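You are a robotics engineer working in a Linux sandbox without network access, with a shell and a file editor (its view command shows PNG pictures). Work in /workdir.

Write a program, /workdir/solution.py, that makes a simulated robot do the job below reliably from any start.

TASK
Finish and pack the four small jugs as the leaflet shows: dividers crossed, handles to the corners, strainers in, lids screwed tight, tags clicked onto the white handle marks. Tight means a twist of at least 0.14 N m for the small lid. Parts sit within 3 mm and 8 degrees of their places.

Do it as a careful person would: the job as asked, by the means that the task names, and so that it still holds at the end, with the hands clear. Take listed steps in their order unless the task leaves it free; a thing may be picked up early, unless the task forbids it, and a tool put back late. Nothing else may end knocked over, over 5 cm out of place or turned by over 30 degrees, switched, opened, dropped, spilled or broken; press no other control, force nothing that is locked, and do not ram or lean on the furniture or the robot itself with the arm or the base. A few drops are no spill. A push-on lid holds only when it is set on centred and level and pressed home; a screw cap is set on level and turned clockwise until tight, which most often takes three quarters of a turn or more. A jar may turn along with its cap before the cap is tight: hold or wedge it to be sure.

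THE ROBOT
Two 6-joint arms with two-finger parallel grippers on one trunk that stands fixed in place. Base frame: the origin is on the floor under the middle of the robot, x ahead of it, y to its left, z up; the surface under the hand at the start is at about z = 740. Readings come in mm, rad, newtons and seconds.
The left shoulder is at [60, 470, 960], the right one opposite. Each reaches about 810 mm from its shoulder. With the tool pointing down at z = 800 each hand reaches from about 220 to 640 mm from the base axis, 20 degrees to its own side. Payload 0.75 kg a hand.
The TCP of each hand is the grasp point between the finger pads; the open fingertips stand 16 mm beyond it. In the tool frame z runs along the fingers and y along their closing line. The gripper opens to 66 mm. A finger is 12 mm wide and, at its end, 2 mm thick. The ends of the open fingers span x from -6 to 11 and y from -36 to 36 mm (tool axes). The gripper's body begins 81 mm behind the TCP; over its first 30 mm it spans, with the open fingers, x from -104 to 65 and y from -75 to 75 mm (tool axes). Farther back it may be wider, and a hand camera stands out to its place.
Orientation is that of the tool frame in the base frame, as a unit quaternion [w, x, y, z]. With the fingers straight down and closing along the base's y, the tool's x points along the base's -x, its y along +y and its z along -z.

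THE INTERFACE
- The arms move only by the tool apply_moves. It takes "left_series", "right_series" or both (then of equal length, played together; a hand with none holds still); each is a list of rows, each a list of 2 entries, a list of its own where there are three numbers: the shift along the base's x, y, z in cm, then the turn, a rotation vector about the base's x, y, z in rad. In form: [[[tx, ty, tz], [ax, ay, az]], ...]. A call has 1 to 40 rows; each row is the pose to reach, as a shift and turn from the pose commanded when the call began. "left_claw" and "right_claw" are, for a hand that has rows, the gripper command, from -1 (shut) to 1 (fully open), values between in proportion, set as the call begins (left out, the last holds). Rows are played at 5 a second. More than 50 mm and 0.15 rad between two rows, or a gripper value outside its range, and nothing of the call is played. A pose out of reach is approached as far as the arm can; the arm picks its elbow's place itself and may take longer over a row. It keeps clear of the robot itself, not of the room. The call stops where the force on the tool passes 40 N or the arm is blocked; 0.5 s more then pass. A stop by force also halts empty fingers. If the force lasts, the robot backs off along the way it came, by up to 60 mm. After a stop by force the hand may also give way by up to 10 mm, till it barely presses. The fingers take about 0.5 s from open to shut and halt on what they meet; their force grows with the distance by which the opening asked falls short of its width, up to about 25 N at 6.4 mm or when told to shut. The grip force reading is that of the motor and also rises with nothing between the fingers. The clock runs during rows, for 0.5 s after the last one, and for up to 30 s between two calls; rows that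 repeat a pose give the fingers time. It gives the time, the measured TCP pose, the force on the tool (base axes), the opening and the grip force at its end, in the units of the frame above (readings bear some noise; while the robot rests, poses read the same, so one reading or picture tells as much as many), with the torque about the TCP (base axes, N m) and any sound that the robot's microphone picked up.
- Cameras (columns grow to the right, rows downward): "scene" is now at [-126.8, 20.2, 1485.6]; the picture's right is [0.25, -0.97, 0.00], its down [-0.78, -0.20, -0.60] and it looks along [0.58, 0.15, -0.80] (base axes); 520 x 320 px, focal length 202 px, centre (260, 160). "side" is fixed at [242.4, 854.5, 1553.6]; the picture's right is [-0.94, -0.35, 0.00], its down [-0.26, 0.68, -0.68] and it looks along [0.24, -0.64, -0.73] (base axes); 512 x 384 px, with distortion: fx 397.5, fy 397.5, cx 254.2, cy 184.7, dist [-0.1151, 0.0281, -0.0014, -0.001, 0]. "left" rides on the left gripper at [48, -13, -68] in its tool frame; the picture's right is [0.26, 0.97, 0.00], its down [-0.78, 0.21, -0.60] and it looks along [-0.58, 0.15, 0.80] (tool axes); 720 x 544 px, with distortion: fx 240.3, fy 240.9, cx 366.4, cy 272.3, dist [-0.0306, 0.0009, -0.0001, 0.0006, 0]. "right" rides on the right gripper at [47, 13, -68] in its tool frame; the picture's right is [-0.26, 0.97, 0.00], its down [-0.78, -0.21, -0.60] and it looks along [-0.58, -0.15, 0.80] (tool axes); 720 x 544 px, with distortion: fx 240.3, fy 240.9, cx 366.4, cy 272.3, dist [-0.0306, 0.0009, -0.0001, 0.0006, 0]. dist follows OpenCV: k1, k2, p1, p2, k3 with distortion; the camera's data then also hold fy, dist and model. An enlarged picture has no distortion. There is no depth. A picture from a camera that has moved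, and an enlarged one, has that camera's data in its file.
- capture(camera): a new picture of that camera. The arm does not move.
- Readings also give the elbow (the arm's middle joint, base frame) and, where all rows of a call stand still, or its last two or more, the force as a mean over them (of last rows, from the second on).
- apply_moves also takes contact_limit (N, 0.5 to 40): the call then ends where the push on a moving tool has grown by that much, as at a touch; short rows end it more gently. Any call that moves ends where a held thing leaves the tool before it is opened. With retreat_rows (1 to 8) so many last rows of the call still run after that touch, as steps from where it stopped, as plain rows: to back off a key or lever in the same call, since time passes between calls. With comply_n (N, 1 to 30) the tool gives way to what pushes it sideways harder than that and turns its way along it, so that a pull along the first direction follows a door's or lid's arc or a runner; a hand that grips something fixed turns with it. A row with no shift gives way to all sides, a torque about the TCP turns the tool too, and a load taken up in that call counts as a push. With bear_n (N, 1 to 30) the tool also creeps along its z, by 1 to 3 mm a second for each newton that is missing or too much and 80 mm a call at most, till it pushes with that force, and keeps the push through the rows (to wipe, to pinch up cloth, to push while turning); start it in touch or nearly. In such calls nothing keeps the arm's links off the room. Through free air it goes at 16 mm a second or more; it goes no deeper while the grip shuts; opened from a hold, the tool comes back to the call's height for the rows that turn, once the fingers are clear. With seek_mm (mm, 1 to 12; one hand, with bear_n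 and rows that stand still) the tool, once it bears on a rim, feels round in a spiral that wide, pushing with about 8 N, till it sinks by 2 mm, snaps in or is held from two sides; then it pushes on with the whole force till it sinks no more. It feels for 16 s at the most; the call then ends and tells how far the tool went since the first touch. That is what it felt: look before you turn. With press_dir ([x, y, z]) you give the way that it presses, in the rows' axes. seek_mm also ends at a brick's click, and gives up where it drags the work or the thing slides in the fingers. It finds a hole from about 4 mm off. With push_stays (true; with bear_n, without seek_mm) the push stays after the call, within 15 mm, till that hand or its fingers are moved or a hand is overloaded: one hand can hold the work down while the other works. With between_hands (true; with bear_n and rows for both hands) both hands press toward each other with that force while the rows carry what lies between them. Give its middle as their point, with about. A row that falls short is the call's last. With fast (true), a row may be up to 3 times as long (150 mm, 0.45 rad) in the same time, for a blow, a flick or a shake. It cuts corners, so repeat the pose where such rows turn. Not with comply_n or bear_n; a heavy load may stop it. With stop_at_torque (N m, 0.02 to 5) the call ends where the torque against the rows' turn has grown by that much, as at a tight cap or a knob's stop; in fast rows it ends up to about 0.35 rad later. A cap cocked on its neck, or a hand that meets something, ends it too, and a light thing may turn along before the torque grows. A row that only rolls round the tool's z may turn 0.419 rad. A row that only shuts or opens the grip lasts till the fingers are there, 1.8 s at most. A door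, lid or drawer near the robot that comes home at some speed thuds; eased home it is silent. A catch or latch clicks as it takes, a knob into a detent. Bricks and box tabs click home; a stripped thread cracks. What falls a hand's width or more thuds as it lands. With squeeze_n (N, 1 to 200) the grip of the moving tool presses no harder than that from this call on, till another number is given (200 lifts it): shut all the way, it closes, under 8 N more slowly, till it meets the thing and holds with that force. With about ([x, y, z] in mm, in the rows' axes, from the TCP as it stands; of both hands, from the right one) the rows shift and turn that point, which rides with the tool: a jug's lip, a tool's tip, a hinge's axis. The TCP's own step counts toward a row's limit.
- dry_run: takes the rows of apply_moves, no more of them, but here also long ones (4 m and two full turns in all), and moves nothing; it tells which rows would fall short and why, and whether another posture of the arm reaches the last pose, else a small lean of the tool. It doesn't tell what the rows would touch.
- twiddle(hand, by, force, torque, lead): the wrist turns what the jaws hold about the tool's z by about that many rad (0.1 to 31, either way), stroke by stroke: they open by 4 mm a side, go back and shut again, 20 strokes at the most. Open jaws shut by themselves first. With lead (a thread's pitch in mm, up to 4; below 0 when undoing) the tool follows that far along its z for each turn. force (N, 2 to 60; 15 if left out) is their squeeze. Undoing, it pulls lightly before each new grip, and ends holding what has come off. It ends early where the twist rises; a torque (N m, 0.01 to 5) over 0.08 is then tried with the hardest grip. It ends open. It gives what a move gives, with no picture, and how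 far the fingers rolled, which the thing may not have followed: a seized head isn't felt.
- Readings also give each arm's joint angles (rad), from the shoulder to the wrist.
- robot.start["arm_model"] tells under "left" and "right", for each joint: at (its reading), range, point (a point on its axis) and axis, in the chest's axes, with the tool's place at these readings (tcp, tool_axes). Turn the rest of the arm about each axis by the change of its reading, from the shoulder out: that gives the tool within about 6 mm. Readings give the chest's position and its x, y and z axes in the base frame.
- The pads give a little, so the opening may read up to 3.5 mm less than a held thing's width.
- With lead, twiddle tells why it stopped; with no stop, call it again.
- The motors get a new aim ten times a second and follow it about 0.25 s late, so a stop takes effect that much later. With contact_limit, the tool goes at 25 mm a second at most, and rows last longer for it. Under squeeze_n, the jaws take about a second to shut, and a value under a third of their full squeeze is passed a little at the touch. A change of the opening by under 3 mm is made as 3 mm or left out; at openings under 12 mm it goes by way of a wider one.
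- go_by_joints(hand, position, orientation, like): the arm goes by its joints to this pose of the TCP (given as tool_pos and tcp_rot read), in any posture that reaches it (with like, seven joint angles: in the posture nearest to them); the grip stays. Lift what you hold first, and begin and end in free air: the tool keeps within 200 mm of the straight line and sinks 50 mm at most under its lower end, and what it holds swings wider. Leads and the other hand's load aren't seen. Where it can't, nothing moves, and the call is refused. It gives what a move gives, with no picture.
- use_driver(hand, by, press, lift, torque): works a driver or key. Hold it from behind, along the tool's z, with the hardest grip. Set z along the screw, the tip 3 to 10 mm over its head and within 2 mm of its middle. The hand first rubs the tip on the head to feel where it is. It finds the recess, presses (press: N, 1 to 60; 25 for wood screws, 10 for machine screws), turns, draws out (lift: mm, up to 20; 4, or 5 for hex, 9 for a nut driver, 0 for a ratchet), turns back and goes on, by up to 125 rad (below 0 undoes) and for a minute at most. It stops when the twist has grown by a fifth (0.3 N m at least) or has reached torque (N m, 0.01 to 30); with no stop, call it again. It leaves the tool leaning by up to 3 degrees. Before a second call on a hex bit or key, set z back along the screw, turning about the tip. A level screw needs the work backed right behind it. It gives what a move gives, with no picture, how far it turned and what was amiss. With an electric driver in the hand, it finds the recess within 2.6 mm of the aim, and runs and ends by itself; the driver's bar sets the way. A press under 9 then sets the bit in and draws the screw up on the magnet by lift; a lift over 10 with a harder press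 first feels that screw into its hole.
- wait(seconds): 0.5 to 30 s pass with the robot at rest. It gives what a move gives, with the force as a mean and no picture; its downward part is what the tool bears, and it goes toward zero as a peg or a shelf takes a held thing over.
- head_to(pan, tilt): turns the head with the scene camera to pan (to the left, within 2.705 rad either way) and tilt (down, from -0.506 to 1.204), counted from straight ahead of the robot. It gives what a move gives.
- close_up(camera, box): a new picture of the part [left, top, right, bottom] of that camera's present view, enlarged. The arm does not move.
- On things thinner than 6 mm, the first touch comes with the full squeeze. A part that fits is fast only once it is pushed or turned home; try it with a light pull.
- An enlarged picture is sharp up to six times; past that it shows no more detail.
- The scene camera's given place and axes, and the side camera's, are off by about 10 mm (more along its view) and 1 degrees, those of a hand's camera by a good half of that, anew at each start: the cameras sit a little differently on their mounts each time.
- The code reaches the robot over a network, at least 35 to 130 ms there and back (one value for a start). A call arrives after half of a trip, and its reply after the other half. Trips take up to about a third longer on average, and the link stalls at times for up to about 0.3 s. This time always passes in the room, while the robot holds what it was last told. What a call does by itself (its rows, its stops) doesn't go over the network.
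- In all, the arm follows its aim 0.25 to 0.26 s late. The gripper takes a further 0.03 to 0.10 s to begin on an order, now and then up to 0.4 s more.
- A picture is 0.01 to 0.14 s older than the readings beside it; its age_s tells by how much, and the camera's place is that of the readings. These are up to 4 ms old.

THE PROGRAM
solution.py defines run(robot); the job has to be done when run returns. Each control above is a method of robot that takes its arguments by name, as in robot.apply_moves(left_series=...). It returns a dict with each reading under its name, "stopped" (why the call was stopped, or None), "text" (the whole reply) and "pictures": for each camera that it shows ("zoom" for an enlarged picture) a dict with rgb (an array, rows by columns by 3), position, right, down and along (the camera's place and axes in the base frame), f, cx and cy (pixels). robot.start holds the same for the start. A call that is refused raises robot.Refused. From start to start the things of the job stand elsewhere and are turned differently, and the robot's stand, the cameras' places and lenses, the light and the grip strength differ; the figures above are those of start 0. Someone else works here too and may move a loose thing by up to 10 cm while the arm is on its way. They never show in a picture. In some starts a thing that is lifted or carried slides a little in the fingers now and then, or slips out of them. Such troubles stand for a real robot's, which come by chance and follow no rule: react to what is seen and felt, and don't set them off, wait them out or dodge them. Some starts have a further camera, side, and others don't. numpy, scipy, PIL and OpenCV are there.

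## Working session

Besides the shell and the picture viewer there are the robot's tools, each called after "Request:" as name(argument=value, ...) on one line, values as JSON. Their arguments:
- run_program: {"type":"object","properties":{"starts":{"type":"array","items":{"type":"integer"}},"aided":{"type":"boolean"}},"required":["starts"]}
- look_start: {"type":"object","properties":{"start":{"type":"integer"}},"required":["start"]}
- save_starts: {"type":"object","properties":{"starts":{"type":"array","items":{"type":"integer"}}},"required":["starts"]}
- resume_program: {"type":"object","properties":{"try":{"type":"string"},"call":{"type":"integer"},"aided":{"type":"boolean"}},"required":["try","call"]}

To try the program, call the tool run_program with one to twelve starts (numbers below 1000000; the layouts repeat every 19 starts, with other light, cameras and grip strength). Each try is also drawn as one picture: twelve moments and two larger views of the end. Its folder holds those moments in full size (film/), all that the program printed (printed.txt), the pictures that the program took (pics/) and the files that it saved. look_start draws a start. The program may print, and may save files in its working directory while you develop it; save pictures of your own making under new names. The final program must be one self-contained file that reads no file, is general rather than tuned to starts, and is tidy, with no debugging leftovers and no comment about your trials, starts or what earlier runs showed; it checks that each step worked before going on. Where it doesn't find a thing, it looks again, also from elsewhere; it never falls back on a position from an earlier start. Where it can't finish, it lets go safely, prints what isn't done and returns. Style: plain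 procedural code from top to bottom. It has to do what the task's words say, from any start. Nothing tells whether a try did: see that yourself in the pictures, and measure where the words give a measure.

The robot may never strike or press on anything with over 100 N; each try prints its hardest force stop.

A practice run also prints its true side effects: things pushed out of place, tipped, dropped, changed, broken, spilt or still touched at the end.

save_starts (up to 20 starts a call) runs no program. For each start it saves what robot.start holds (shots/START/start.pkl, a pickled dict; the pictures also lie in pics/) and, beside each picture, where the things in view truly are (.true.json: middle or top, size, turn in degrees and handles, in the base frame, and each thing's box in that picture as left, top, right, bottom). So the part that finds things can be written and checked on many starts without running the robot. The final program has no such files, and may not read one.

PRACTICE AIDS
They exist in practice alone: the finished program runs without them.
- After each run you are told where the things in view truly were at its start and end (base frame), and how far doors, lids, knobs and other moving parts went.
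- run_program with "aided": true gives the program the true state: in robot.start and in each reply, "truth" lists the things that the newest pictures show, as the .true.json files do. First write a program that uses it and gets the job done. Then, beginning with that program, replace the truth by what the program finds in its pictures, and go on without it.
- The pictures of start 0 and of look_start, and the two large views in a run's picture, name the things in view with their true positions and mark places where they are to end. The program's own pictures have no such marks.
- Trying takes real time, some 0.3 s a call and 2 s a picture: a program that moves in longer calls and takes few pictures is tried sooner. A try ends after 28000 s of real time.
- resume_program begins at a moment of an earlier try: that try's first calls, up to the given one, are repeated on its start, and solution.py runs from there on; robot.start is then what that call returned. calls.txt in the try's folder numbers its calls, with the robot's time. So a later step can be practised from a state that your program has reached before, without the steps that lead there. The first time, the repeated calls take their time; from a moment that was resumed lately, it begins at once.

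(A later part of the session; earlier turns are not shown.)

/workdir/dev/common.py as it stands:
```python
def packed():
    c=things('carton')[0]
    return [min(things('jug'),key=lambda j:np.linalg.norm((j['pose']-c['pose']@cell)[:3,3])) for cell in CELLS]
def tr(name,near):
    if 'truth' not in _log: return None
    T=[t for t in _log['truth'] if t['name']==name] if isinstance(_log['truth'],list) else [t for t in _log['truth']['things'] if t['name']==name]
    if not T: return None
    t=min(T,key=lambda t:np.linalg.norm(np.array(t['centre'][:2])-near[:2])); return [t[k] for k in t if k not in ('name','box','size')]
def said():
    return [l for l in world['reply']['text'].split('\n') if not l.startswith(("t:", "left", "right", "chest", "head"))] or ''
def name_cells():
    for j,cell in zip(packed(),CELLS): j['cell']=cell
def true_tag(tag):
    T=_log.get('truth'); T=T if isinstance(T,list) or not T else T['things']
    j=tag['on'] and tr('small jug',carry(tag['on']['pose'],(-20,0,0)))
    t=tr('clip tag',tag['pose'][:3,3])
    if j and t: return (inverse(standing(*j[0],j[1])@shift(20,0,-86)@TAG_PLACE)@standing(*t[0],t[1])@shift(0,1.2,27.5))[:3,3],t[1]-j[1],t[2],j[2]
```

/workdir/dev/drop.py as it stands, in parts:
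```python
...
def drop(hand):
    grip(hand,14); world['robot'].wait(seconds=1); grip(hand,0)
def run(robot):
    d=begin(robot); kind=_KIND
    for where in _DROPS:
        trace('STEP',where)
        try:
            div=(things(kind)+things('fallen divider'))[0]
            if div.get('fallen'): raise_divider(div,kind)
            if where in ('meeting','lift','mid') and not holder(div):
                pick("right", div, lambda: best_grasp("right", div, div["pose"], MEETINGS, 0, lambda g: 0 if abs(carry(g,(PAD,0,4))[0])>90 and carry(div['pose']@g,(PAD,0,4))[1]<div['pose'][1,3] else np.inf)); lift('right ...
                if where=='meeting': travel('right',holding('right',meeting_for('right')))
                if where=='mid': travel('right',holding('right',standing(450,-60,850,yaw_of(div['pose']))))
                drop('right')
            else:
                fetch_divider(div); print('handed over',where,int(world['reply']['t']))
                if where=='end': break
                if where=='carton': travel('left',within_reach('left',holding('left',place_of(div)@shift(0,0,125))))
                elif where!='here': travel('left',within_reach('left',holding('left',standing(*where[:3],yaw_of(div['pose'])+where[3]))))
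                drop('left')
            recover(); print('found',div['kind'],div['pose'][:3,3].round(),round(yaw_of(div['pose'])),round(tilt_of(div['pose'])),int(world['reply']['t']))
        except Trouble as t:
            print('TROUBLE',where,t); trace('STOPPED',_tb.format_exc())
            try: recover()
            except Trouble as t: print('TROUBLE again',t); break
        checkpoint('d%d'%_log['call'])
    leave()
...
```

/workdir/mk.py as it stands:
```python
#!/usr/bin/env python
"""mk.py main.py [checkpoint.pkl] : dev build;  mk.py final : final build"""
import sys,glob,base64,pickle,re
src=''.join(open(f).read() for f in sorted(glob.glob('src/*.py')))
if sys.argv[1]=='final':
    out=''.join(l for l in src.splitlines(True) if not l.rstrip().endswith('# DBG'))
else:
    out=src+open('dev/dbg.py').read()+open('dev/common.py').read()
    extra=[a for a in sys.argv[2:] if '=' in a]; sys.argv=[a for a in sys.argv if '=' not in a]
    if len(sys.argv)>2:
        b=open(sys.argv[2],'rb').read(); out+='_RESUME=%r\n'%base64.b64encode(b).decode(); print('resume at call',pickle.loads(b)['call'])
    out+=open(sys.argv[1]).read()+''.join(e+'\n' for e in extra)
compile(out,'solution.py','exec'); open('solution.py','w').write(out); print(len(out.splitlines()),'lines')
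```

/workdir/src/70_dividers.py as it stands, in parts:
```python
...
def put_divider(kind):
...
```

Request:
resume_program(try="072_start80", call=49)

```text
start 80: the program ran to its end; ended at 301 s after 107 calls; force stops 0; side effects: none; picture: runs/074_start80/film.png
truly, at the start (base frame, mm): display carton middle [473.0, 220.0, 790.0], turned -90.0 degrees; card divider middle [525.0, -91.0, 785.0], turned -91.0 degrees; card divider middle [607.0, -93.0, 785.0], turned -94.0 degrees; small jug middle [338.0, 416.0, 826.0], turned -10.0 degrees; tea strainer middle [397.0, 20.0, 767.0], turned -90.0 degrees; small jug middle [336.0, 530.0, 826.0], turned 1.0 degrees; tea strainer middle [397.0, -55.0, 767.0], turned -86.0 degrees; small jug middle [528.0, 442.0, 826.0], turned -18.0 degrees; tea strainer middle [397.0, -141.0, 767.0], turned -95.0 degrees; small jug middle [554.0, 622.0, 826.0], turned 24.0 degrees; tea strainer middle [404.0, -220.0, 767.0], turned -76.0 degrees; small lid middle [311.0, 36.0, 756.0], turned 38.0 degrees; clip tag middle [460.0, -14.0, 780.0], turned -90.0 degrees; small lid middle [311.0, -52.0, 756.0], turned 32.0 degrees; clip tag middle [460.0, -68.0, 780.0], turned -90.0 degrees; small lid middle [312.0, -141.0, 756.0], turned 43.0 degrees
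truly, at the end (base frame, mm): display carton middle [468.0, 226.0, 790.0], turned -90.0 degrees; card divider middle [468.0, 226.0, 789.0], turned -90.0 degrees; card divider middle [607.0, -93.0, 785.0], turned -94.0 degrees; small jug middle [338.0, 416.0, 826.0], turned -10.0 degrees; tea strainer middle [397.0, 20.0, 767.0], turned -90.0 degrees; small jug middle [336.0, 530.0, 826.0], turned 1.0 degrees; tea strainer middle [397.0, -56.0, 767.0], turned -85.0 degrees; small jug middle [528.0, 442.0, 826.0], turned -18.0 degrees; tea strainer middle [397.0, -141.0, 767.0], turned -95.0 degrees; small jug middle [554.0, 622.0, 826.0], turned 24.0 degrees; tea strainer middle [404.0, -220.0, 767.0], turned -76.0 degrees; small lid middle [313.0, 36.0, 756.0], turned 37.0 degrees; clip tag middle [460.0, -14.0, 780.0], turned -90.0 degrees; small lid middle [311.0, -52.0, 756.0], turned 32.0 degrees; clip tag middle [460.0, -68.0, 780.0], turned -90.0 degrees; small lid middle [312.0, -141.0, 756.0], turned 43.0 degrees
handed over (400, -20, 860, 20) 161
found fallen divider [338. -33. 788.] -70 12 193
handed over carton 261
found divider [471. 227. 746.] -90 0 275
TROUBLE lift the right hand could not take a divider
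TROUBLE (400, 120, 870, 40) the right hand could not take a divider
TROUBLE mid the right hand could not take a divider
TROUBLE end the right hand could not take a divider
```

```bash
cd /workdir; python - <<'E'
s=open('dev/drop.py').read()
s=s.replace("            if div.get('fallen')","            if div['on']: print('in place'); put_divider(kind); break\n            if div.get('fallen')").replace("if where=='end': break","if where=='end': put_divider(kind); print('put'); break")
open('dev/drop.py','w').write(s)
E
python mk.py dev/drop.py runs/072_start77/cp_s03.pkl "_DROPS=['lift','mid',(420,140,870,40),(450,215,875,75),'end']" "_KIND='cross divider'"
```

```text
resume at call 111
2537 lines
```

Request:
resume_program(try="072_start77", call=111)

```text
start 77: the program ran to its end; ended at 506 s after 99 calls; force stops 0; side effects: none; picture: runs/075_start77/film.png
truly, at the start (base frame, mm): display carton middle [470.0, 215.0, 790.0], turned -89.0 degrees; card divider middle [519.0, -61.0, 785.0], turned -88.0 degrees; card divider middle [606.0, -98.0, 785.0], turned -85.0 degrees; small jug middle [379.0, 427.0, 826.0], turned 9.0 degrees; tea strainer middle [402.0, 40.0, 767.0], turned -102.0 degrees; small jug middle [357.0, 587.0, 826.0], turned 2.0 degrees; tea strainer middle [404.0, -43.0, 767.0], turned -83.0 degrees; small jug middle [560.0, 432.0, 826.0], turned -8.0 degrees; tea strainer middle [400.0, -129.0, 767.0], turned -85.0 degrees; small jug middle [536.0, 600.0, 826.0], turned -38.0 degrees; tea strainer middle [407.0, -199.0, 767.0], turned -100.0 degrees; small lid middle [311.0, 36.0, 756.0], turned 38.0 degrees; clip tag middle [460.0, -14.0, 780.0], turned -90.0 degrees; small lid middle [311.0, -52.0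, 756.0], turned 32.0 degrees; clip tag middle [460.0, -68.0, 780.0], turned -90.0 degrees; small lid middle [312.0, -141.0, 756.0], turned 43.0 degrees
truly, at the end (base frame, mm): display carton middle [454.0, 256.0, 790.0], turned -95.0 degrees; card divider middle [455.0, 256.0, 789.0], turned -95.0 degrees; card divider middle [429.0, -44.0, 788.0], turned -91.0 degrees; small jug middle [378.0, 430.0, 826.0], turned 8.0 degrees; tea strainer middle [401.0, 40.0, 767.0], turned -101.0 degrees; small jug middle [357.0, 587.0, 826.0], turned 2.0 degrees; tea strainer middle [403.0, -43.0, 767.0], turned -83.0 degrees; small jug middle [560.0, 432.0, 826.0], turned -8.0 degrees; tea strainer middle [399.0, -129.0, 767.0], turned -85.0 degrees; small jug middle [536.0, 600.0, 826.0], turned -38.0 degrees; tea strainer middle [407.0, -199.0, 767.0], turned -100.0 degrees; small lid middle [311.0, 36.0, 756.0], turned 38.0 degrees; clip tag middle [460.0, -14.0, 780.0], turned -90.0 degrees; small lid middle [311.0, -52.0, 756.0], turned 32.0 degrees; clip tag middle [460.0, -68.0, 780.0], turned -89.0 degrees; small lid middle [312.0, -141.0, 756.0], turned 43.0 degrees
found cross divider [ 608. -107.  741.] -86 0 231
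TROUBLE mid a cross divider is not to be found
TROUBLE again a cross divider is not to be found
```

```bash
cd /workdir; ls; ls src dev; wc -l src/*; cat mk.py
```

```text
dev
lg.sh
lg2.sh
lp.sh
lt.sh
mk.py
mont.py
off.sh
pics
runs
shots
solution.py
src
start0
sv.py
tr.py
tw.sh
dev:
a1.py
common.py
crop.py
dbg.py
dims.py
drop.py
e1.py
e10.py
e11.py
e12.py
e13.py
e14.py
e15.py
e2.py
e3.py
e4.py
e5.py
e6.py
e7.py
e8.py
e9.py
fing.py
found.py
fr.py
fr2.py
full.py
hist.py
jugviews.py
kin.py
kin2.py
lib0.py
lidrel.py
off.py
sel.py
sel2.py
sfm.py
shape.py
sheet.py
stock.py
t1.py
t2.py
t3.py
t_bias.py
t_bias2.py
t_cross.py
t_div.py
t_ends.py
t_face.py
t_hold.py
t_hv.py
t_inset.py
t_lever.py
t_lidded.py
t_lidded2.py
t_match.py
t_off.py
t_over.py
t_push.py
t_rail.py
t_rel.py
t_rows.py
t_short.py
t_slip.py
t_stand.py
t_swing.py
tagcheck.py
tagrel.py
tagshape.py
tru.py
truecam.py
u.py
v2cp.py
x_lid.py
x_lid2.py

src:
10_arm.py
20_camera.py
30_edges.py
40_shapes.py
45_find.py
50_calibrate.py
55_space.py
58_locate.py
60_grasp.py
65_relay.py
68_carton.py
70_dividers.py
72_jugs.py
74_strainers.py
76_lids.py
78_tags.py
90_job.py
   376 src/10_arm.py
   138 src/20_camera.py
   270 src/30_edges.py
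   200 src/40_shapes.py
    68 src/45_find.py
    54 src/50_calibrate.py
   123 src/55_space.py
   214 src/58_locate.py
   202 src/60_grasp.py
    92 src/65_relay.py
   116 src/68_carton.py
   154 src/70_dividers.py
    33 src/72_jugs.py
    44 src/74_strainers.py
   132 src/76_lids.py
    94 src/78_tags.py
   113 src/90_job.py
  2423 total
#!/usr/bin/env python
"""mk.py main.py [checkpoint.pkl] : dev build;  mk.py final : final build"""
import sys,glob,base64,pickle,re
src=''.join(open(f).read() for f in sorted(glob.glob('src/*.py')))
if sys.argv[1]=='final':
    out=''.join(l for l in src.splitlines(True) if not l.rstrip().endswith('# DBG'))
else:
    out=src+open('dev/dbg.py').read()+open('dev/common.py').read()
    extra=[a for a in sys.argv[2:] if '=' in a]; sys.argv=[a for a in sys.argv if '=' not in a]
    if len(sys.argv)>2:
        b=open(sys.argv[2],'rb').read(); out+='_RESUME=%r\n'%base64.b64encode(b).decode(); print('resume at call',pickle.loads(b)['call'])
    out+=open(sys.argv[1]).read()+''.join(e+'\n' for e in extra)
compile(out,'solution.py','exec'); open('solution.py','w').write(out); print(len(out.splitlines()),'lines')
```

View /workdir/runs/075_start77/film.png

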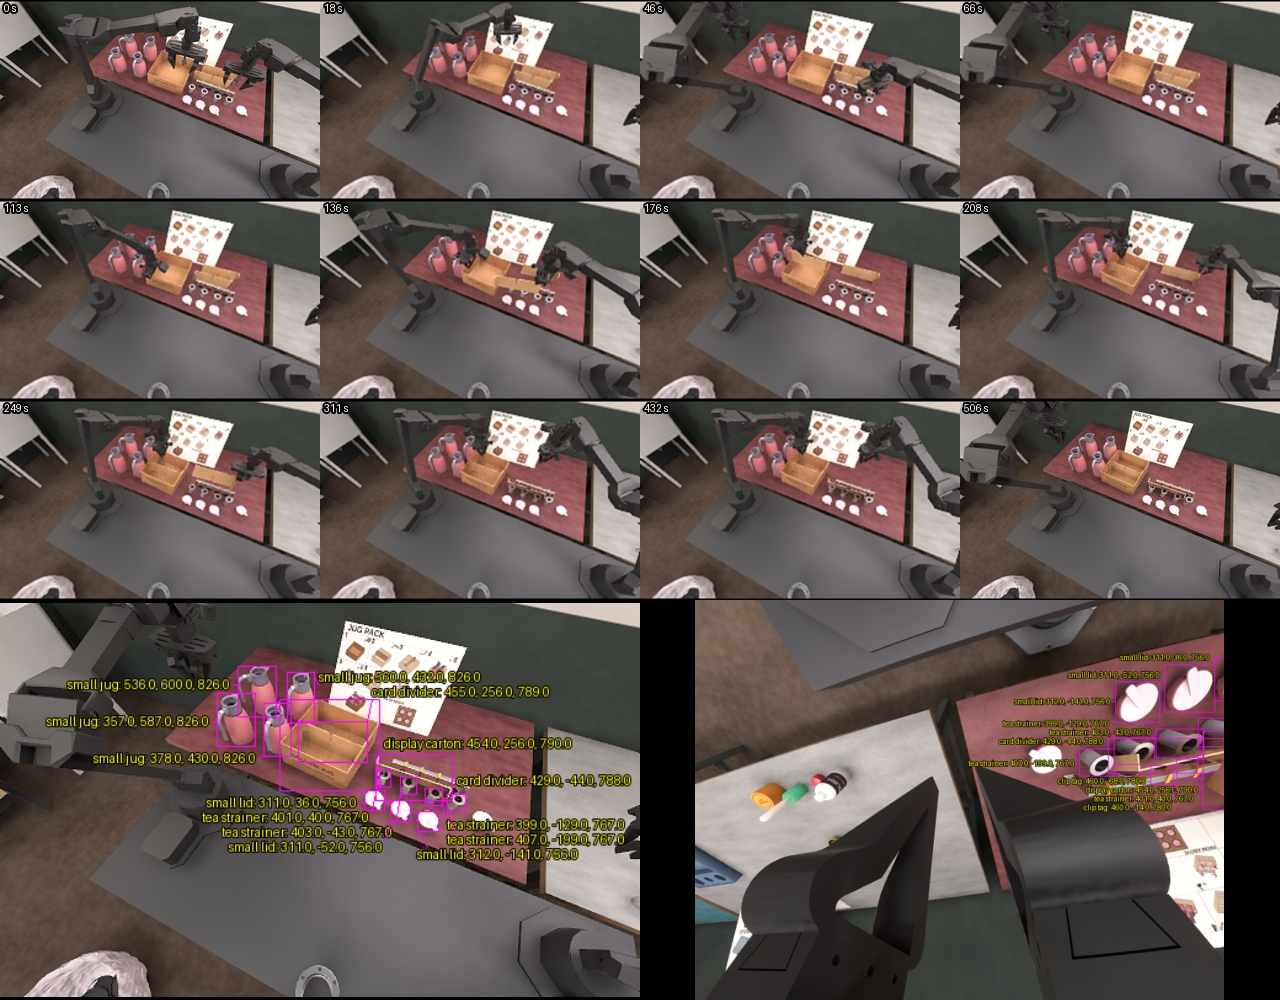

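```bash
cd /workdir; cat src/10_arm.py src/20_camera.py
```

```text
"""Packs four small jugs into their display carton as the leaflet shows.

Lengths are in mm, poses are 4 x 4 matrices in the base frame, and angles are in
degrees except for joint angles, which are in rad.
"""
import itertools

import cv2
import numpy as np
from scipy.spatial import ConvexHull, cKDTree
from scipy.spatial.transform import Rotation

TABLE = 740.0
HANDS = ("left", "right")
UP = np.array([0.0, 0.0, 1.0])

# Everything that is known at present: the robot, its last reply, the arms and the things.
world = {}


class Trouble(Exception):
    """A step did not work."""


# ---------------------------------------------------------------- poses

def shift(x=0.0, y=0.0, z=0.0):
    pose = np.eye(4)
    pose[:3, 3] = x, y, z
    return pose


def turn(axis, degrees):
    """A turn about the axis "x", "y" or "z"."""
    i, j = {"x": (1, 2), "y": (2, 0), "z": (0, 1)}[axis]
    c, s = np.cos(np.radians(degrees)), np.sin(np.radians(degrees))
    pose = np.eye(4)
    pose[i, i], pose[i, j], pose[j, i], pose[j, j] = c, -s, s, c
    return pose


def twist(six):
    """The pose of a shift (mm) and a rotation vector (degrees)."""
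    pose = shift(*six[:3])
    pose[:3, :3] = cv2.Rodrigues(np.radians(np.asarray(six[3:], float)))[0]
    return pose


def untwist(pose):
    return np.r_[pose[:3, 3], np.degrees(Rotation.from_matrix(pose[:3, :3]).as_rotvec())]


def inverse(pose):
    back = np.eye(4)
    back[:3, :3] = pose[:3, :3].T
    back[:3, 3] = -pose[:3, :3].T @ pose[:3, 3]
    return back


def carry(pose, points):
    return np.asarray(points, float) @ pose[:3, :3].T + pose[:3, 3]


def nudged(pose, six):
    """The pose shifted and turned about its own origin, along the base's axes."""
    out = pose.copy()
    out[:3, :3] = twist(six)[:3, :3] @ pose[:3, :3]
    out[:3, 3] += six[:3]
    return out


def between(start, end):
    """The nudge that takes one pose to another."""
    angle = Rotation.from_matrix(end[:3, :3] @ start[:3, :3].T).as_rotvec()
    return np.r_[end[:3, 3] - start[:3, 3], np.degrees(angle)]


def standing(x, y, z, yaw):
    return shift(x, y, z) @ turn("z", yaw)


def yaw_of(pose):
    return np.degrees(np.arctan2(pose[1, 0], pose[0, 0]))


def tilt_of(pose):
    return np.degrees(np.arccos(min(1.0, abs(pose[2, 2]))))


def wrapped(degrees, period=360.0):
    return (degrees + period / 2) % period - period / 2


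def unit(vectors):
    return vectors / np.sqrt(np.einsum("...i,...i", vectors, vectors) + 1e-18)[..., None]


def pointing(point, yaw, lean=0.0, toward=0.0):
    """A tool pose: fingers down, turned by yaw, then leaning toward a compass heading."""
    return (shift(*point) @ turn("z", toward) @ turn("y", -lean) @ turn("z", yaw - toward)
            @ turn("y", 180))


# ---------------------------------------------------------------- kinematics

UPPER_ARM = np.array([59.6, 0.0, 300.0])
FOREARM, HAND_LENGTH = 300.0, 199.7
JOINT_SIGNS = {"left": np.array([-1, 1, 1, -1, 1, -1]), "right": np.ones(6)}
CAMERA_SEAT = {"left": (47.55, -12.55, -67.5), "right": (47.55, 12.55, -67.5)}
JOINT_LOW = np.radians([-170, -100, 27, -100, 12, -170])
JOINT_HIGH = np.radians([170, 67, 170, 100, 122, 170])


def chain(hand, joints):
    """A point on each joint's axis, the axes, and the tool's pose."""
    links = (None, None, UPPER_ARM, (0, 0, FOREARM), None, None)
    frame = shift(*world[hand]["shoulder"])
    points, axes = [], []
    for axis, link, angle in zip("zyyzyz", links, np.degrees(joints)):
        if link is not None:
            frame = frame @ shift(*link)
        frame = frame @ turn(axis, angle)
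        points.append(frame[:3, 3])
        axes.append(frame[:3, "xyz".index(axis)])
    return np.array(points), np.array(axes), frame @ shift(z=HAND_LENGTH)


def jacobian(hand, joints, point):
    """Shift of a point that rides on the tool, and the tool's turn (rad), for each joint."""
    points, axes, _ = chain(hand, joints)
    return np.r_[np.cross(axes, point - points).T, axes.T]


def joints_for(hand, pose):
    """The joint angles of a tool pose; out of reach, the arm is stretched toward it."""
    wrist = pose[:3, 3] - HAND_LENGTH * pose[:3, 2] - world[hand]["shoulder"]
    upper, crank = np.linalg.norm(UPPER_ARM), np.arctan2(UPPER_ARM[0], UPPER_ARM[2])
    cosine = (wrist @ wrist - upper ** 2 - FOREARM ** 2) / (2 * upper * FOREARM)
    bend = np.arccos(np.clip(cosine, -1, 1))
    heading = np.arctan2(wrist[1], wrist[0])
    pitch = (np.arctan2(np.hypot(*wrist[:2]), wrist[2])
             - np.arctan2(FOREARM * np.sin(bend), upper + FOREARM * np.cos(bend)))
    local = (turn("z", np.degrees(heading)) @ turn("y", np.degrees(pitch + bend))).T @ pose
    return np.array([heading, pitch - crank, bend + crank, np.arctan2(local[1, 2], local[0, 2]),
                     np.arccos(np.clip(local[2, 2], -1, 1)), np.arctan2(local[2, 1], -local[2, 0])])


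def leeway(hand, pose):
    """How far (degrees) the tightest joint is from its limit; below zero, out of reach."""
    joints = joints_for(hand, pose)
    return np.degrees(min((joints - JOINT_LOW).min(), (JOINT_HIGH - joints).min()))


def bearing(hand, point):
    away = np.asarray(point[:2]) - world[hand]["shoulder"][:2]
    return np.degrees(np.arctan2(away[1], away[0]))


def read_pose(hand):
    reply = world["reply"]
    pose = shift(*reply[hand + "_tool_pos"])
    pose[:3, :3] = Rotation.from_quat(np.roll(reply[hand + "_tcp_rot"], -1)).as_matrix()
    return pose


def read_joints(hand):
    """The joint readings, blended with the finer reading of the tool's place."""
    joints = np.array(world["reply"][hand + "_joint angles"])[[0, 1, 3, 4, 5, 6]] * JOINT_SIGNS[hand]
    pose = chain(hand, joints)[2]
    miss = between(pose, read_pose(hand))
    weight = np.array([4, 4, 4, 800, 800, 800])
    slope = jacobian(hand, joints, pose[:3, 3]) * weight[:, None]
    pull = slope.T @ (np.r_[miss[:3], np.radians(miss[3:])] * weight)
    return joints + np.linalg.solve(slope.T @ slope + 1e6 * np.eye(6), pull)


def joints_now(hand):
    return read_joints(hand) + world[hand]["zero"]


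def tool(hand):
    """Where the tool truly is."""
    return chain(hand, joints_now(hand))[2]


def gap(hand):
    return world["reply"][hand + "_finger_gap"]


def force(hand):
    return np.array(world["reply"][hand + "_ft_force"])


def set_up(robot):
    world.clear()
    world.update(robot=robot, reply=robot.start, things=[], lost=[], snapped=False)
    for hand in HANDS:
        shoulder = np.add(robot.start["arm_model"][hand]["point"][1], robot.start["chest position"])
        arm = world[hand] = {"shoulder": np.round(shoulder), "zero": np.zeros(6), "bias": np.zeros(6),
                             "way": np.zeros(6), "held": None, "aim": read_pose(hand)}
        camera = given_pose(robot.start["pictures"][hand])
        arm["mount"] = inverse(tool(hand)) @ camera
        arm["mount"][:3, 3] = CAMERA_SEAT[hand]
        arm["given mount"], arm["lens"] = arm["mount"], lens_of(robot.start["pictures"][hand])
        arm["given offset"] = shift(*(carry(tool(hand), CAMERA_SEAT[hand]) - camera[:3, 3]))


# ---------------------------------------------------------------- motion

LIFT = shift(z=7.5)             # the motors aim this far above the commanded pose


def friction(hand, joints):
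    """The middle and half width (rad) of the band in which each joint rests off its command."""
    points, axes, pose = chain(hand, joints)
    out = np.cross(axes[1], UP)
    masses = 0.83 * points[2] + 0.57 * points[3] + 0.6 * carry(pose, (-15, 0, -90))
    load = 9.81e-3 * (masses - 2.0 * points[1]) @ out
    middle = np.radians([0, 0.18 * load - 0.23, 0.7, 0, -0.4, 0]) + world[hand]["bias"]
    return middle, np.radians([0.09, 0.05 + 0.11 * abs(load), 0.35, 0.1, 0.1, 0.05])


def command(hand, joints, way):
    """The commanded pose that brings the joints to these angles; way: where in its band each one is."""
    middle, half = friction(hand, joints)
    return inverse(LIFT) @ chain(hand, joints - world[hand]["zero"] - middle + half * way)[2]


def learn(hand, went):
    """Sets the friction bands to what the readings show; went: each joint's last move."""
    arm = world[hand]
    middle, half = friction(hand, joints_now(hand))
    lag = read_joints(hand) - joints_for(hand, LIFT @ arm["aim"])
    arm["way"] = np.where(np.abs(went) > np.radians(0.12), np.sign(went), np.clip((middle - lag) / half, -1, 1))
    arm["bias"] += lag - middle + half * arm["way"]


def play(hand, aims, **options):
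    """Sends commanded poses to the robot as rows; gives the reason if the arm did not get there."""
    arm = world[hand]
    rows = []
    for aim in aims:
        step = between(arm["aim"], aim)
        rows.append([list(step[:3] / 10), list(np.radians(step[3:]))])
    if "claw" in options:
        options[hand + "_claw"] = options.pop("claw")
    world["reply"] = world["robot"].apply_moves(**{hand + "_series": rows}, **options)
    arm["aim"] = aims[-1]
    world["snapped"] = world["snapped"] or "snap" in world["reply"]["text"]
    if arm["held"]:
        relocate(arm["held"], tool(hand) @ arm["held"]["grasp"])
    trace("play", hand, len(rows), options)  # DBG
    stopped, lag = world["reply"]["stopped"], between(arm["aim"], read_pose(hand))
    if not stopped and (np.linalg.norm(lag[:3]) > 45 or np.linalg.norm(lag[3:]) > 10):
        stopped = "it fell short"
    if stopped:
        arm["aim"] = read_pose(hand)
        arm["way"], arm["bias"] = np.zeros(6), np.zeros(6)
    return stopped


def drive(hand, aims, **options):
    """Plays commanded poses in calls of allowed rows; gives the reason if it was stopped."""
    last, rows = world[hand]["aim"], []
    for aim in aims:
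        step = between(last, aim)
        count = int(max(np.linalg.norm(step[:3]) / 48, np.linalg.norm(step[3:]) / 8.3)) + 1
        rows += [nudged(last, step * k / count) for k in range(1, count + 1)]
        last = aim
    for _ in range(len(rows)):
        far = [np.linalg.norm(between(world[hand]["aim"], row)[3:]) > 160 for row in rows[:40]]
        count = far.index(True) if any(far) else len(far)
        stopped = play(hand, rows[:count], **options)
        rows = rows[count:]
        if stopped or not rows:
            return stopped


def follow(hand, poses, **options):
    """Takes the tool through free air along poses, with commands that make up for weight and friction."""
    last, way, aims = joints_now(hand), world[hand]["way"], []
    stretch = np.zeros(6)
    for pose in poses:
        joints = joints_for(hand, pose)
        if joints[2] < np.radians(18):
            raise Trouble("a place is out of the %s hand's reach" % hand)
        stretch = np.where((joints - last) * stretch >= 0, stretch, 0) + joints - last
        way = np.clip(way + (joints - last) / np.radians(0.25), -1, 1)
        aims.append(command(hand, joints, way))
        last = joints
    stopped = drive(hand, aims + aims[-1:], **options)
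    if stopped:
        raise Trouble("the %s arm was stopped: %s" % (hand, stopped))
    learn(hand, stretch * (np.abs(stretch) > np.radians(0.7)))


def line(start, end, step=25.0):
    """Tool poses along the straight way between two poses."""
    way = between(start, end)
    count = int(max(np.linalg.norm(way[:3]) / step, np.linalg.norm(way[3:]) / min(7, step / 2))) + 1
    return [nudged(start, way * k / count) for k in range(1, count + 1)]


def arc(hand, start, end):
    """Tool poses between two poses: the wrist goes straight, and the tool turns about the vertical."""
    joints = np.degrees(joints_for(hand, end) - joints_for(hand, start))
    whole = end[:3, :3] @ start[:3, :3].T
    yaw = np.degrees(np.arctan2(whole[1, 0] - whole[0, 1], whole[0, 0] + whole[1, 1]))
    yaw = joints[0] - joints[5] + wrapped(yaw - joints[0] + joints[5])
    lean = between(start, turn("z", -yaw) @ end)[3:]
    first, last = (carry(pose, (0, 0, -HAND_LENGTH)) for pose in (start, end))
    count = int(max(np.linalg.norm(last - first) / 30, (abs(yaw) + np.linalg.norm(lean)) / 7)) + 1
    poses = []
    for share in np.linspace(0, 1, count + 1)[1:]:
        pose = turn("z", share * yaw) @ nudged(start, np.r_[0, 0, 0, share * lean])
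        pose[:3, 3] = first + share * (last - first) + HAND_LENGTH * pose[:3, 2]
        poses.append(pose)
    return poses


def go(hand, pose, step=25.0, **options):
    follow(hand, line(tool(hand), pose, step), **options)


def servo(hand, pose, point=(0, 0, 0), level=5.0):
    """One fine step toward a pose.

    The wrist stands in for small reversals of the shoulder and elbow,
    if the height is then off by no more than level (mm).
    """
    arm, joints = world[hand], joints_now(hand)
    change = exact = joints_for(hand, pose) - joints
    if np.abs(change).max() > np.radians(40) or np.linalg.norm((pose - tool(hand))[:3, 3]) > 80:
        raise Trouble("the %s hand is not where it has to be" % hand)
    slope = jacobian(hand, joints, carry(pose, point)) * np.array([1, 1, 0.25, 50, 50, 50])[:, None]
    free, wanted = np.ones(6, bool), slope @ change
    for _ in range(2):
        free &= ~((change * arm["way"] < 0) & (np.abs(change) < np.radians([0, 0.7, 0.9, 0, 0, 0])))
        change = np.zeros(6)
        change[free] = np.linalg.lstsq(slope[:, free], wanted, rcond=None)[0]
    if abs(slope[2] @ (change - exact)) > 0.25 * level:
        change = exact
    change *= np.abs(change) > np.radians(0.02)
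    way = np.where(change * arm["way"] < 0.4 * np.abs(change), 0.4 * np.sign(change), arm["way"])
    aim = command(hand, joints + change, way)
    stopped = drive(hand, line(arm["aim"], aim, 8) + [aim])
    if stopped:
        raise Trouble("the %s arm was stopped: %s" % (hand, stopped))
    if np.linalg.norm(force(hand)) > 32:
        arm["way"], arm["bias"] = np.zeros(6), np.zeros(6)
        drive(hand, [command(hand, joints_now(hand), arm["way"])])
        raise Trouble("the %s hand presses on something" % hand)
    went = joints_now(hand) - joints
    learn(hand, went * (went * change >= 0))
    miss = between(tool(hand) @ shift(*point), pose @ shift(*point))  # DBG
    trace("servo", "miss", miss, "asked", np.degrees(change), "got", np.degrees(joints_now(hand) - joints), "way", arm["way"])  # DBG


def settle(hand, pose, within=0.7, point=(0, 0, 0), tries=8, level=4.0):
    """Corrects the arm till a point of the tool is within so many mm, sideways and in level, of its aim."""
    for _ in range(tries):
        now = tool(hand) @ shift(*point)
        miss = between(now, pose @ shift(*point))
        if np.hypot(*miss[:2]) < within and abs(miss[2]) < level and np.linalg.norm(miss[3:]) < 1.5:
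            return True
        if force(hand)[2] > 12:
            break
        share = 0.7 if np.hypot(*miss[:2]) < 2.5 else 0.9
        servo(hand, nudged(now, share * miss) @ shift(*-np.array(point)), point, 0.9 * level)
    return False


def grip(hand, opening, **options):
    """Sets the fingers to an opening (mm) while the arm holds still."""
    play(hand, [world[hand]["aim"]] * 4, claw=np.clip(opening / 33 - 1, -1, 1), **options)
    return gap(hand)


# ---------------------------------------------------------------- pictures

def given_pose(picture):
    """The camera's pose as the robot tells it: x to the right, y down, z along the view."""
    pose = shift(*picture["position"])
    axes = np.c_[picture["right"], picture["down"], picture["along"]]
    pose[:3, :3] = Rotation.from_matrix(axes).as_matrix()
    return pose


def project(view, points, pose=None):
    """Pixels of points in the base frame; nan for those behind or far beside the camera."""
    seen = carry(inverse(view["pose"] if pose is None else pose), points)
    flat = seen[..., :2] / np.maximum(seen[..., 2:], 1e-6)
    square = np.minimum((flat ** 2).sum(-1, keepdims=True), 10.0)
    k1, k2, p1, p2, _ = view["dist"]
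    bent = (flat * (1 + k1 * square + k2 * square ** 2 + 2 * flat @ [[p2], [p1]]) + square * [p2, p1])
    return np.where(square < 6, bent * view["focus"] + view["centre"], np.nan)


def sight(view, pixels):
    """Directions of pixels in the camera's own axes."""
    flat = (np.asarray(pixels, float).reshape(-1, 2) - view["centre"]) / view["focus"]
    flat = cv2.undistortPoints(flat[:, None], np.eye(3), view["dist"])[:, 0]
    return unit(np.c_[flat, np.ones(len(flat))])


def lens_of(picture):
    return {"focus": np.array([picture["f"], picture.get("fy", picture["f"])]),
            "centre": np.array([picture["cx"], picture["cy"]]) - 0.5,
            "dist": np.array(picture.get("dist", np.zeros(5)), float),
            "size": np.array(picture["rgb"].shape[1::-1])}


def view_of(camera, picture):
    """A hand camera's picture with the true pose of that camera."""
    arm, view = world[camera], dict(lens_of(picture), camera=camera, rgb=picture["rgb"])
    view["tools"] = {hand: tool(hand) for hand in HANDS}
    view["gaps"] = {hand: gap(hand) for hand in HANDS}
    view["joints"] = joints_for(camera, arm["given offset"] @ given_pose(picture) @ inverse(arm["given mount"]))
    view["tools"][camera] = chain(camera, view["joints"] + arm["zero"])[2]
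    view["pose"] = view["tools"][camera] @ arm["mount"]
    view["given"] = given_pose(picture)  # DBG
    keep(view)  # DBG
    return view


def look(camera, points=None):
    """A new view; given points, it is enlarged as far as they all stay in it."""
    if points is not None:
        lens = world[camera]["lens"]
        pixels = np.clip(np.nan_to_num(project(lens, points, tool(camera) @ world[camera]["mount"])), 0, lens["size"])
        half = lens["size"] / 2 * max(0.25, (np.ptp(pixels, axis=0) / lens["size"]).max())
        if half[0] < 0.4 * lens["size"][0]:
            middle = np.clip((pixels.min(0) + pixels.max(0)) / 2, half, lens["size"] - half)
            corners = [int(value) for value in np.r_[middle - half, middle + half]]
            return view_of(camera, world["robot"].close_up(camera=camera, box=corners)["pictures"]["zoom"])
    return view_of(camera, world["robot"].capture(camera=camera)["pictures"][camera])


# ---------------------------------------------------------------- calibration of the arms

def spots(view):
    """Distinct spots of a hand camera's picture, away from the dark fingers."""
    dark = (cv2.blur(view["rgb"], (5, 5)).max(2) < 60).astype(np.uint8)
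    dark = cv2.dilate(cv2.morphologyEx(dark, cv2.MORPH_OPEN, np.ones((7, 7))), np.ones((13, 13)))
    grey = cv2.cvtColor(view["rgb"], cv2.COLOR_RGB2GRAY)
    finder = cv2.SIFT_create(1200, contrastThreshold=0.015, enable_precise_upscale=True)
    points, marks = finder.detectAndCompute(grey, 1 - dark)
    return (sight(view, [point.pt for point in points]), np.array([point.size for point in points]),
            np.sqrt(marks / marks.sum(1, keepdims=True)))


def matched_rays(views):
    """Pairs of rays that show the same spot in two views, with the views' numbers and a weight."""
    found = [spots(view) for view in views]
    pairs = []
    for (i, (rays_a, size_a, marks_a)), (j, (rays_b, size_b, marks_b)) in itertools.combinations(enumerate(found), 2):
        unlike = 1 - marks_a @ marks_b.T
        best, two = unlike.argmin(1), np.partition(unlike, 1, axis=1)
        good = two[:, 0] < 0.6 * two[:, 1]
        if views[i]["camera"] == views[j]["camera"]:
            good &= np.linalg.norm(rays_a - rays_b[best], axis=1) > 0.015
        if good.sum() < 12:
            continue
        a, b = rays_a[good], rays_b[best[good]]
        agree = cv2.findEssentialMat(a[:, :2] / a[:, 2:], b[:, :2] / b[:, 2:], np.eye(3), cv2.RANSAC, 0.99, 0.005)[1]
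        if agree is not None and agree.sum() >= 12:
            size = np.maximum(size_a[good], size_b[best[good]])
            pairs.append((i, j, *(x[agree[:, 0] > 0] for x in (a, b, 1 / np.maximum(1, size / 5)))))
    return pairs


def adjust_arms(views, known):
    """Finds each joint's zero and each hand camera's mount, so that matched rays meet.

    known: for each hand, the information matrix of its mount.
    """
    pairs = matched_rays(views)
    spread = np.r_[np.tile([1.5, 1.5, 1.5, 3, 1.5, 2, 6, 6, 6, 0.6, 0.6, 0.6], 2), np.full(6 * len(views), 0.06)]
    prior, errors = np.diag(spread ** -2.0), np.zeros(len(spread))
    prior[6:12, 6:12] += known["left"]
    prior[18:24, 18:24] += known["right"]
    for blur in np.maximum(0.08 * 0.7 ** np.arange(22), 0.0025):
        poses, slopes = [], []
        for k, view in enumerate(views):
            hand = view["camera"]
            own, jitter = 12 * HANDS.index(hand), 24 + 6 * k
            joints = view["joints"] + np.radians(errors[own:own + 6] + errors[jitter:jitter + 6])
            held = chain(hand, joints)[2]
            pose = held @ twist(errors[own + 6:own + 12]) @ world[hand]["mount"]
            slope = np.zeros((6, len(errors)))
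            slope[:, own:own + 6] = slope[:, jitter:jitter + 6] = np.radians(jacobian(hand, joints, pose[:3, 3]))
            slope[:3, own + 6:own + 9] = held[:3, :3]
            slope[:3, own + 9:own + 12] = np.radians(np.cross(held[:3, :3].T, pose[:3, 3] - held[:3, 3]).T)
            slope[3:, own + 9:own + 12] = np.radians(held[:3, :3])
            poses.append(pose)
            slopes.append(slope)
        normal, pull, fitting = prior.copy(), prior @ errors, 0
        for i, j, a, b, trust in pairs:
            a, b = a @ poses[i][:3, :3].T, b @ poses[j][:3, :3].T
            base = poses[j][:3, 3] - poses[i][:3, 3]
            across, by_a, by_b = np.cross(a, b), np.cross(base, a), np.cross(b, base)
            scale = np.sqrt((by_a ** 2 + by_b ** 2).sum(1)) / trust
            miss = across @ base / scale
            across -= np.outer(across @ base, base) / (base @ base)
            slope = np.c_[-across, np.cross(a, by_b), across, np.cross(b, by_a)] / scale[:, None]
            weight = 0.3 / (blur * (1 + (miss / blur) ** 2)) ** 2
            both = np.r_[slopes[i], slopes[j]]
            normal += both.T @ (slope.T * weight @ slope) @ both
            pull += both.T @ (slope.T @ (weight * miss))
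            fitting += np.sum(np.abs(miss) < blur)
        errors -= np.linalg.solve(normal, pull)
    trace("arms", fitting, sum(len(p[2]) for p in pairs), errors[:24], errors[24:].std())  # DBG
    world["cov"] = np.linalg.inv(normal)[:24, :24]  # DBG
    return errors[:24].reshape(2, 12), fitting
```

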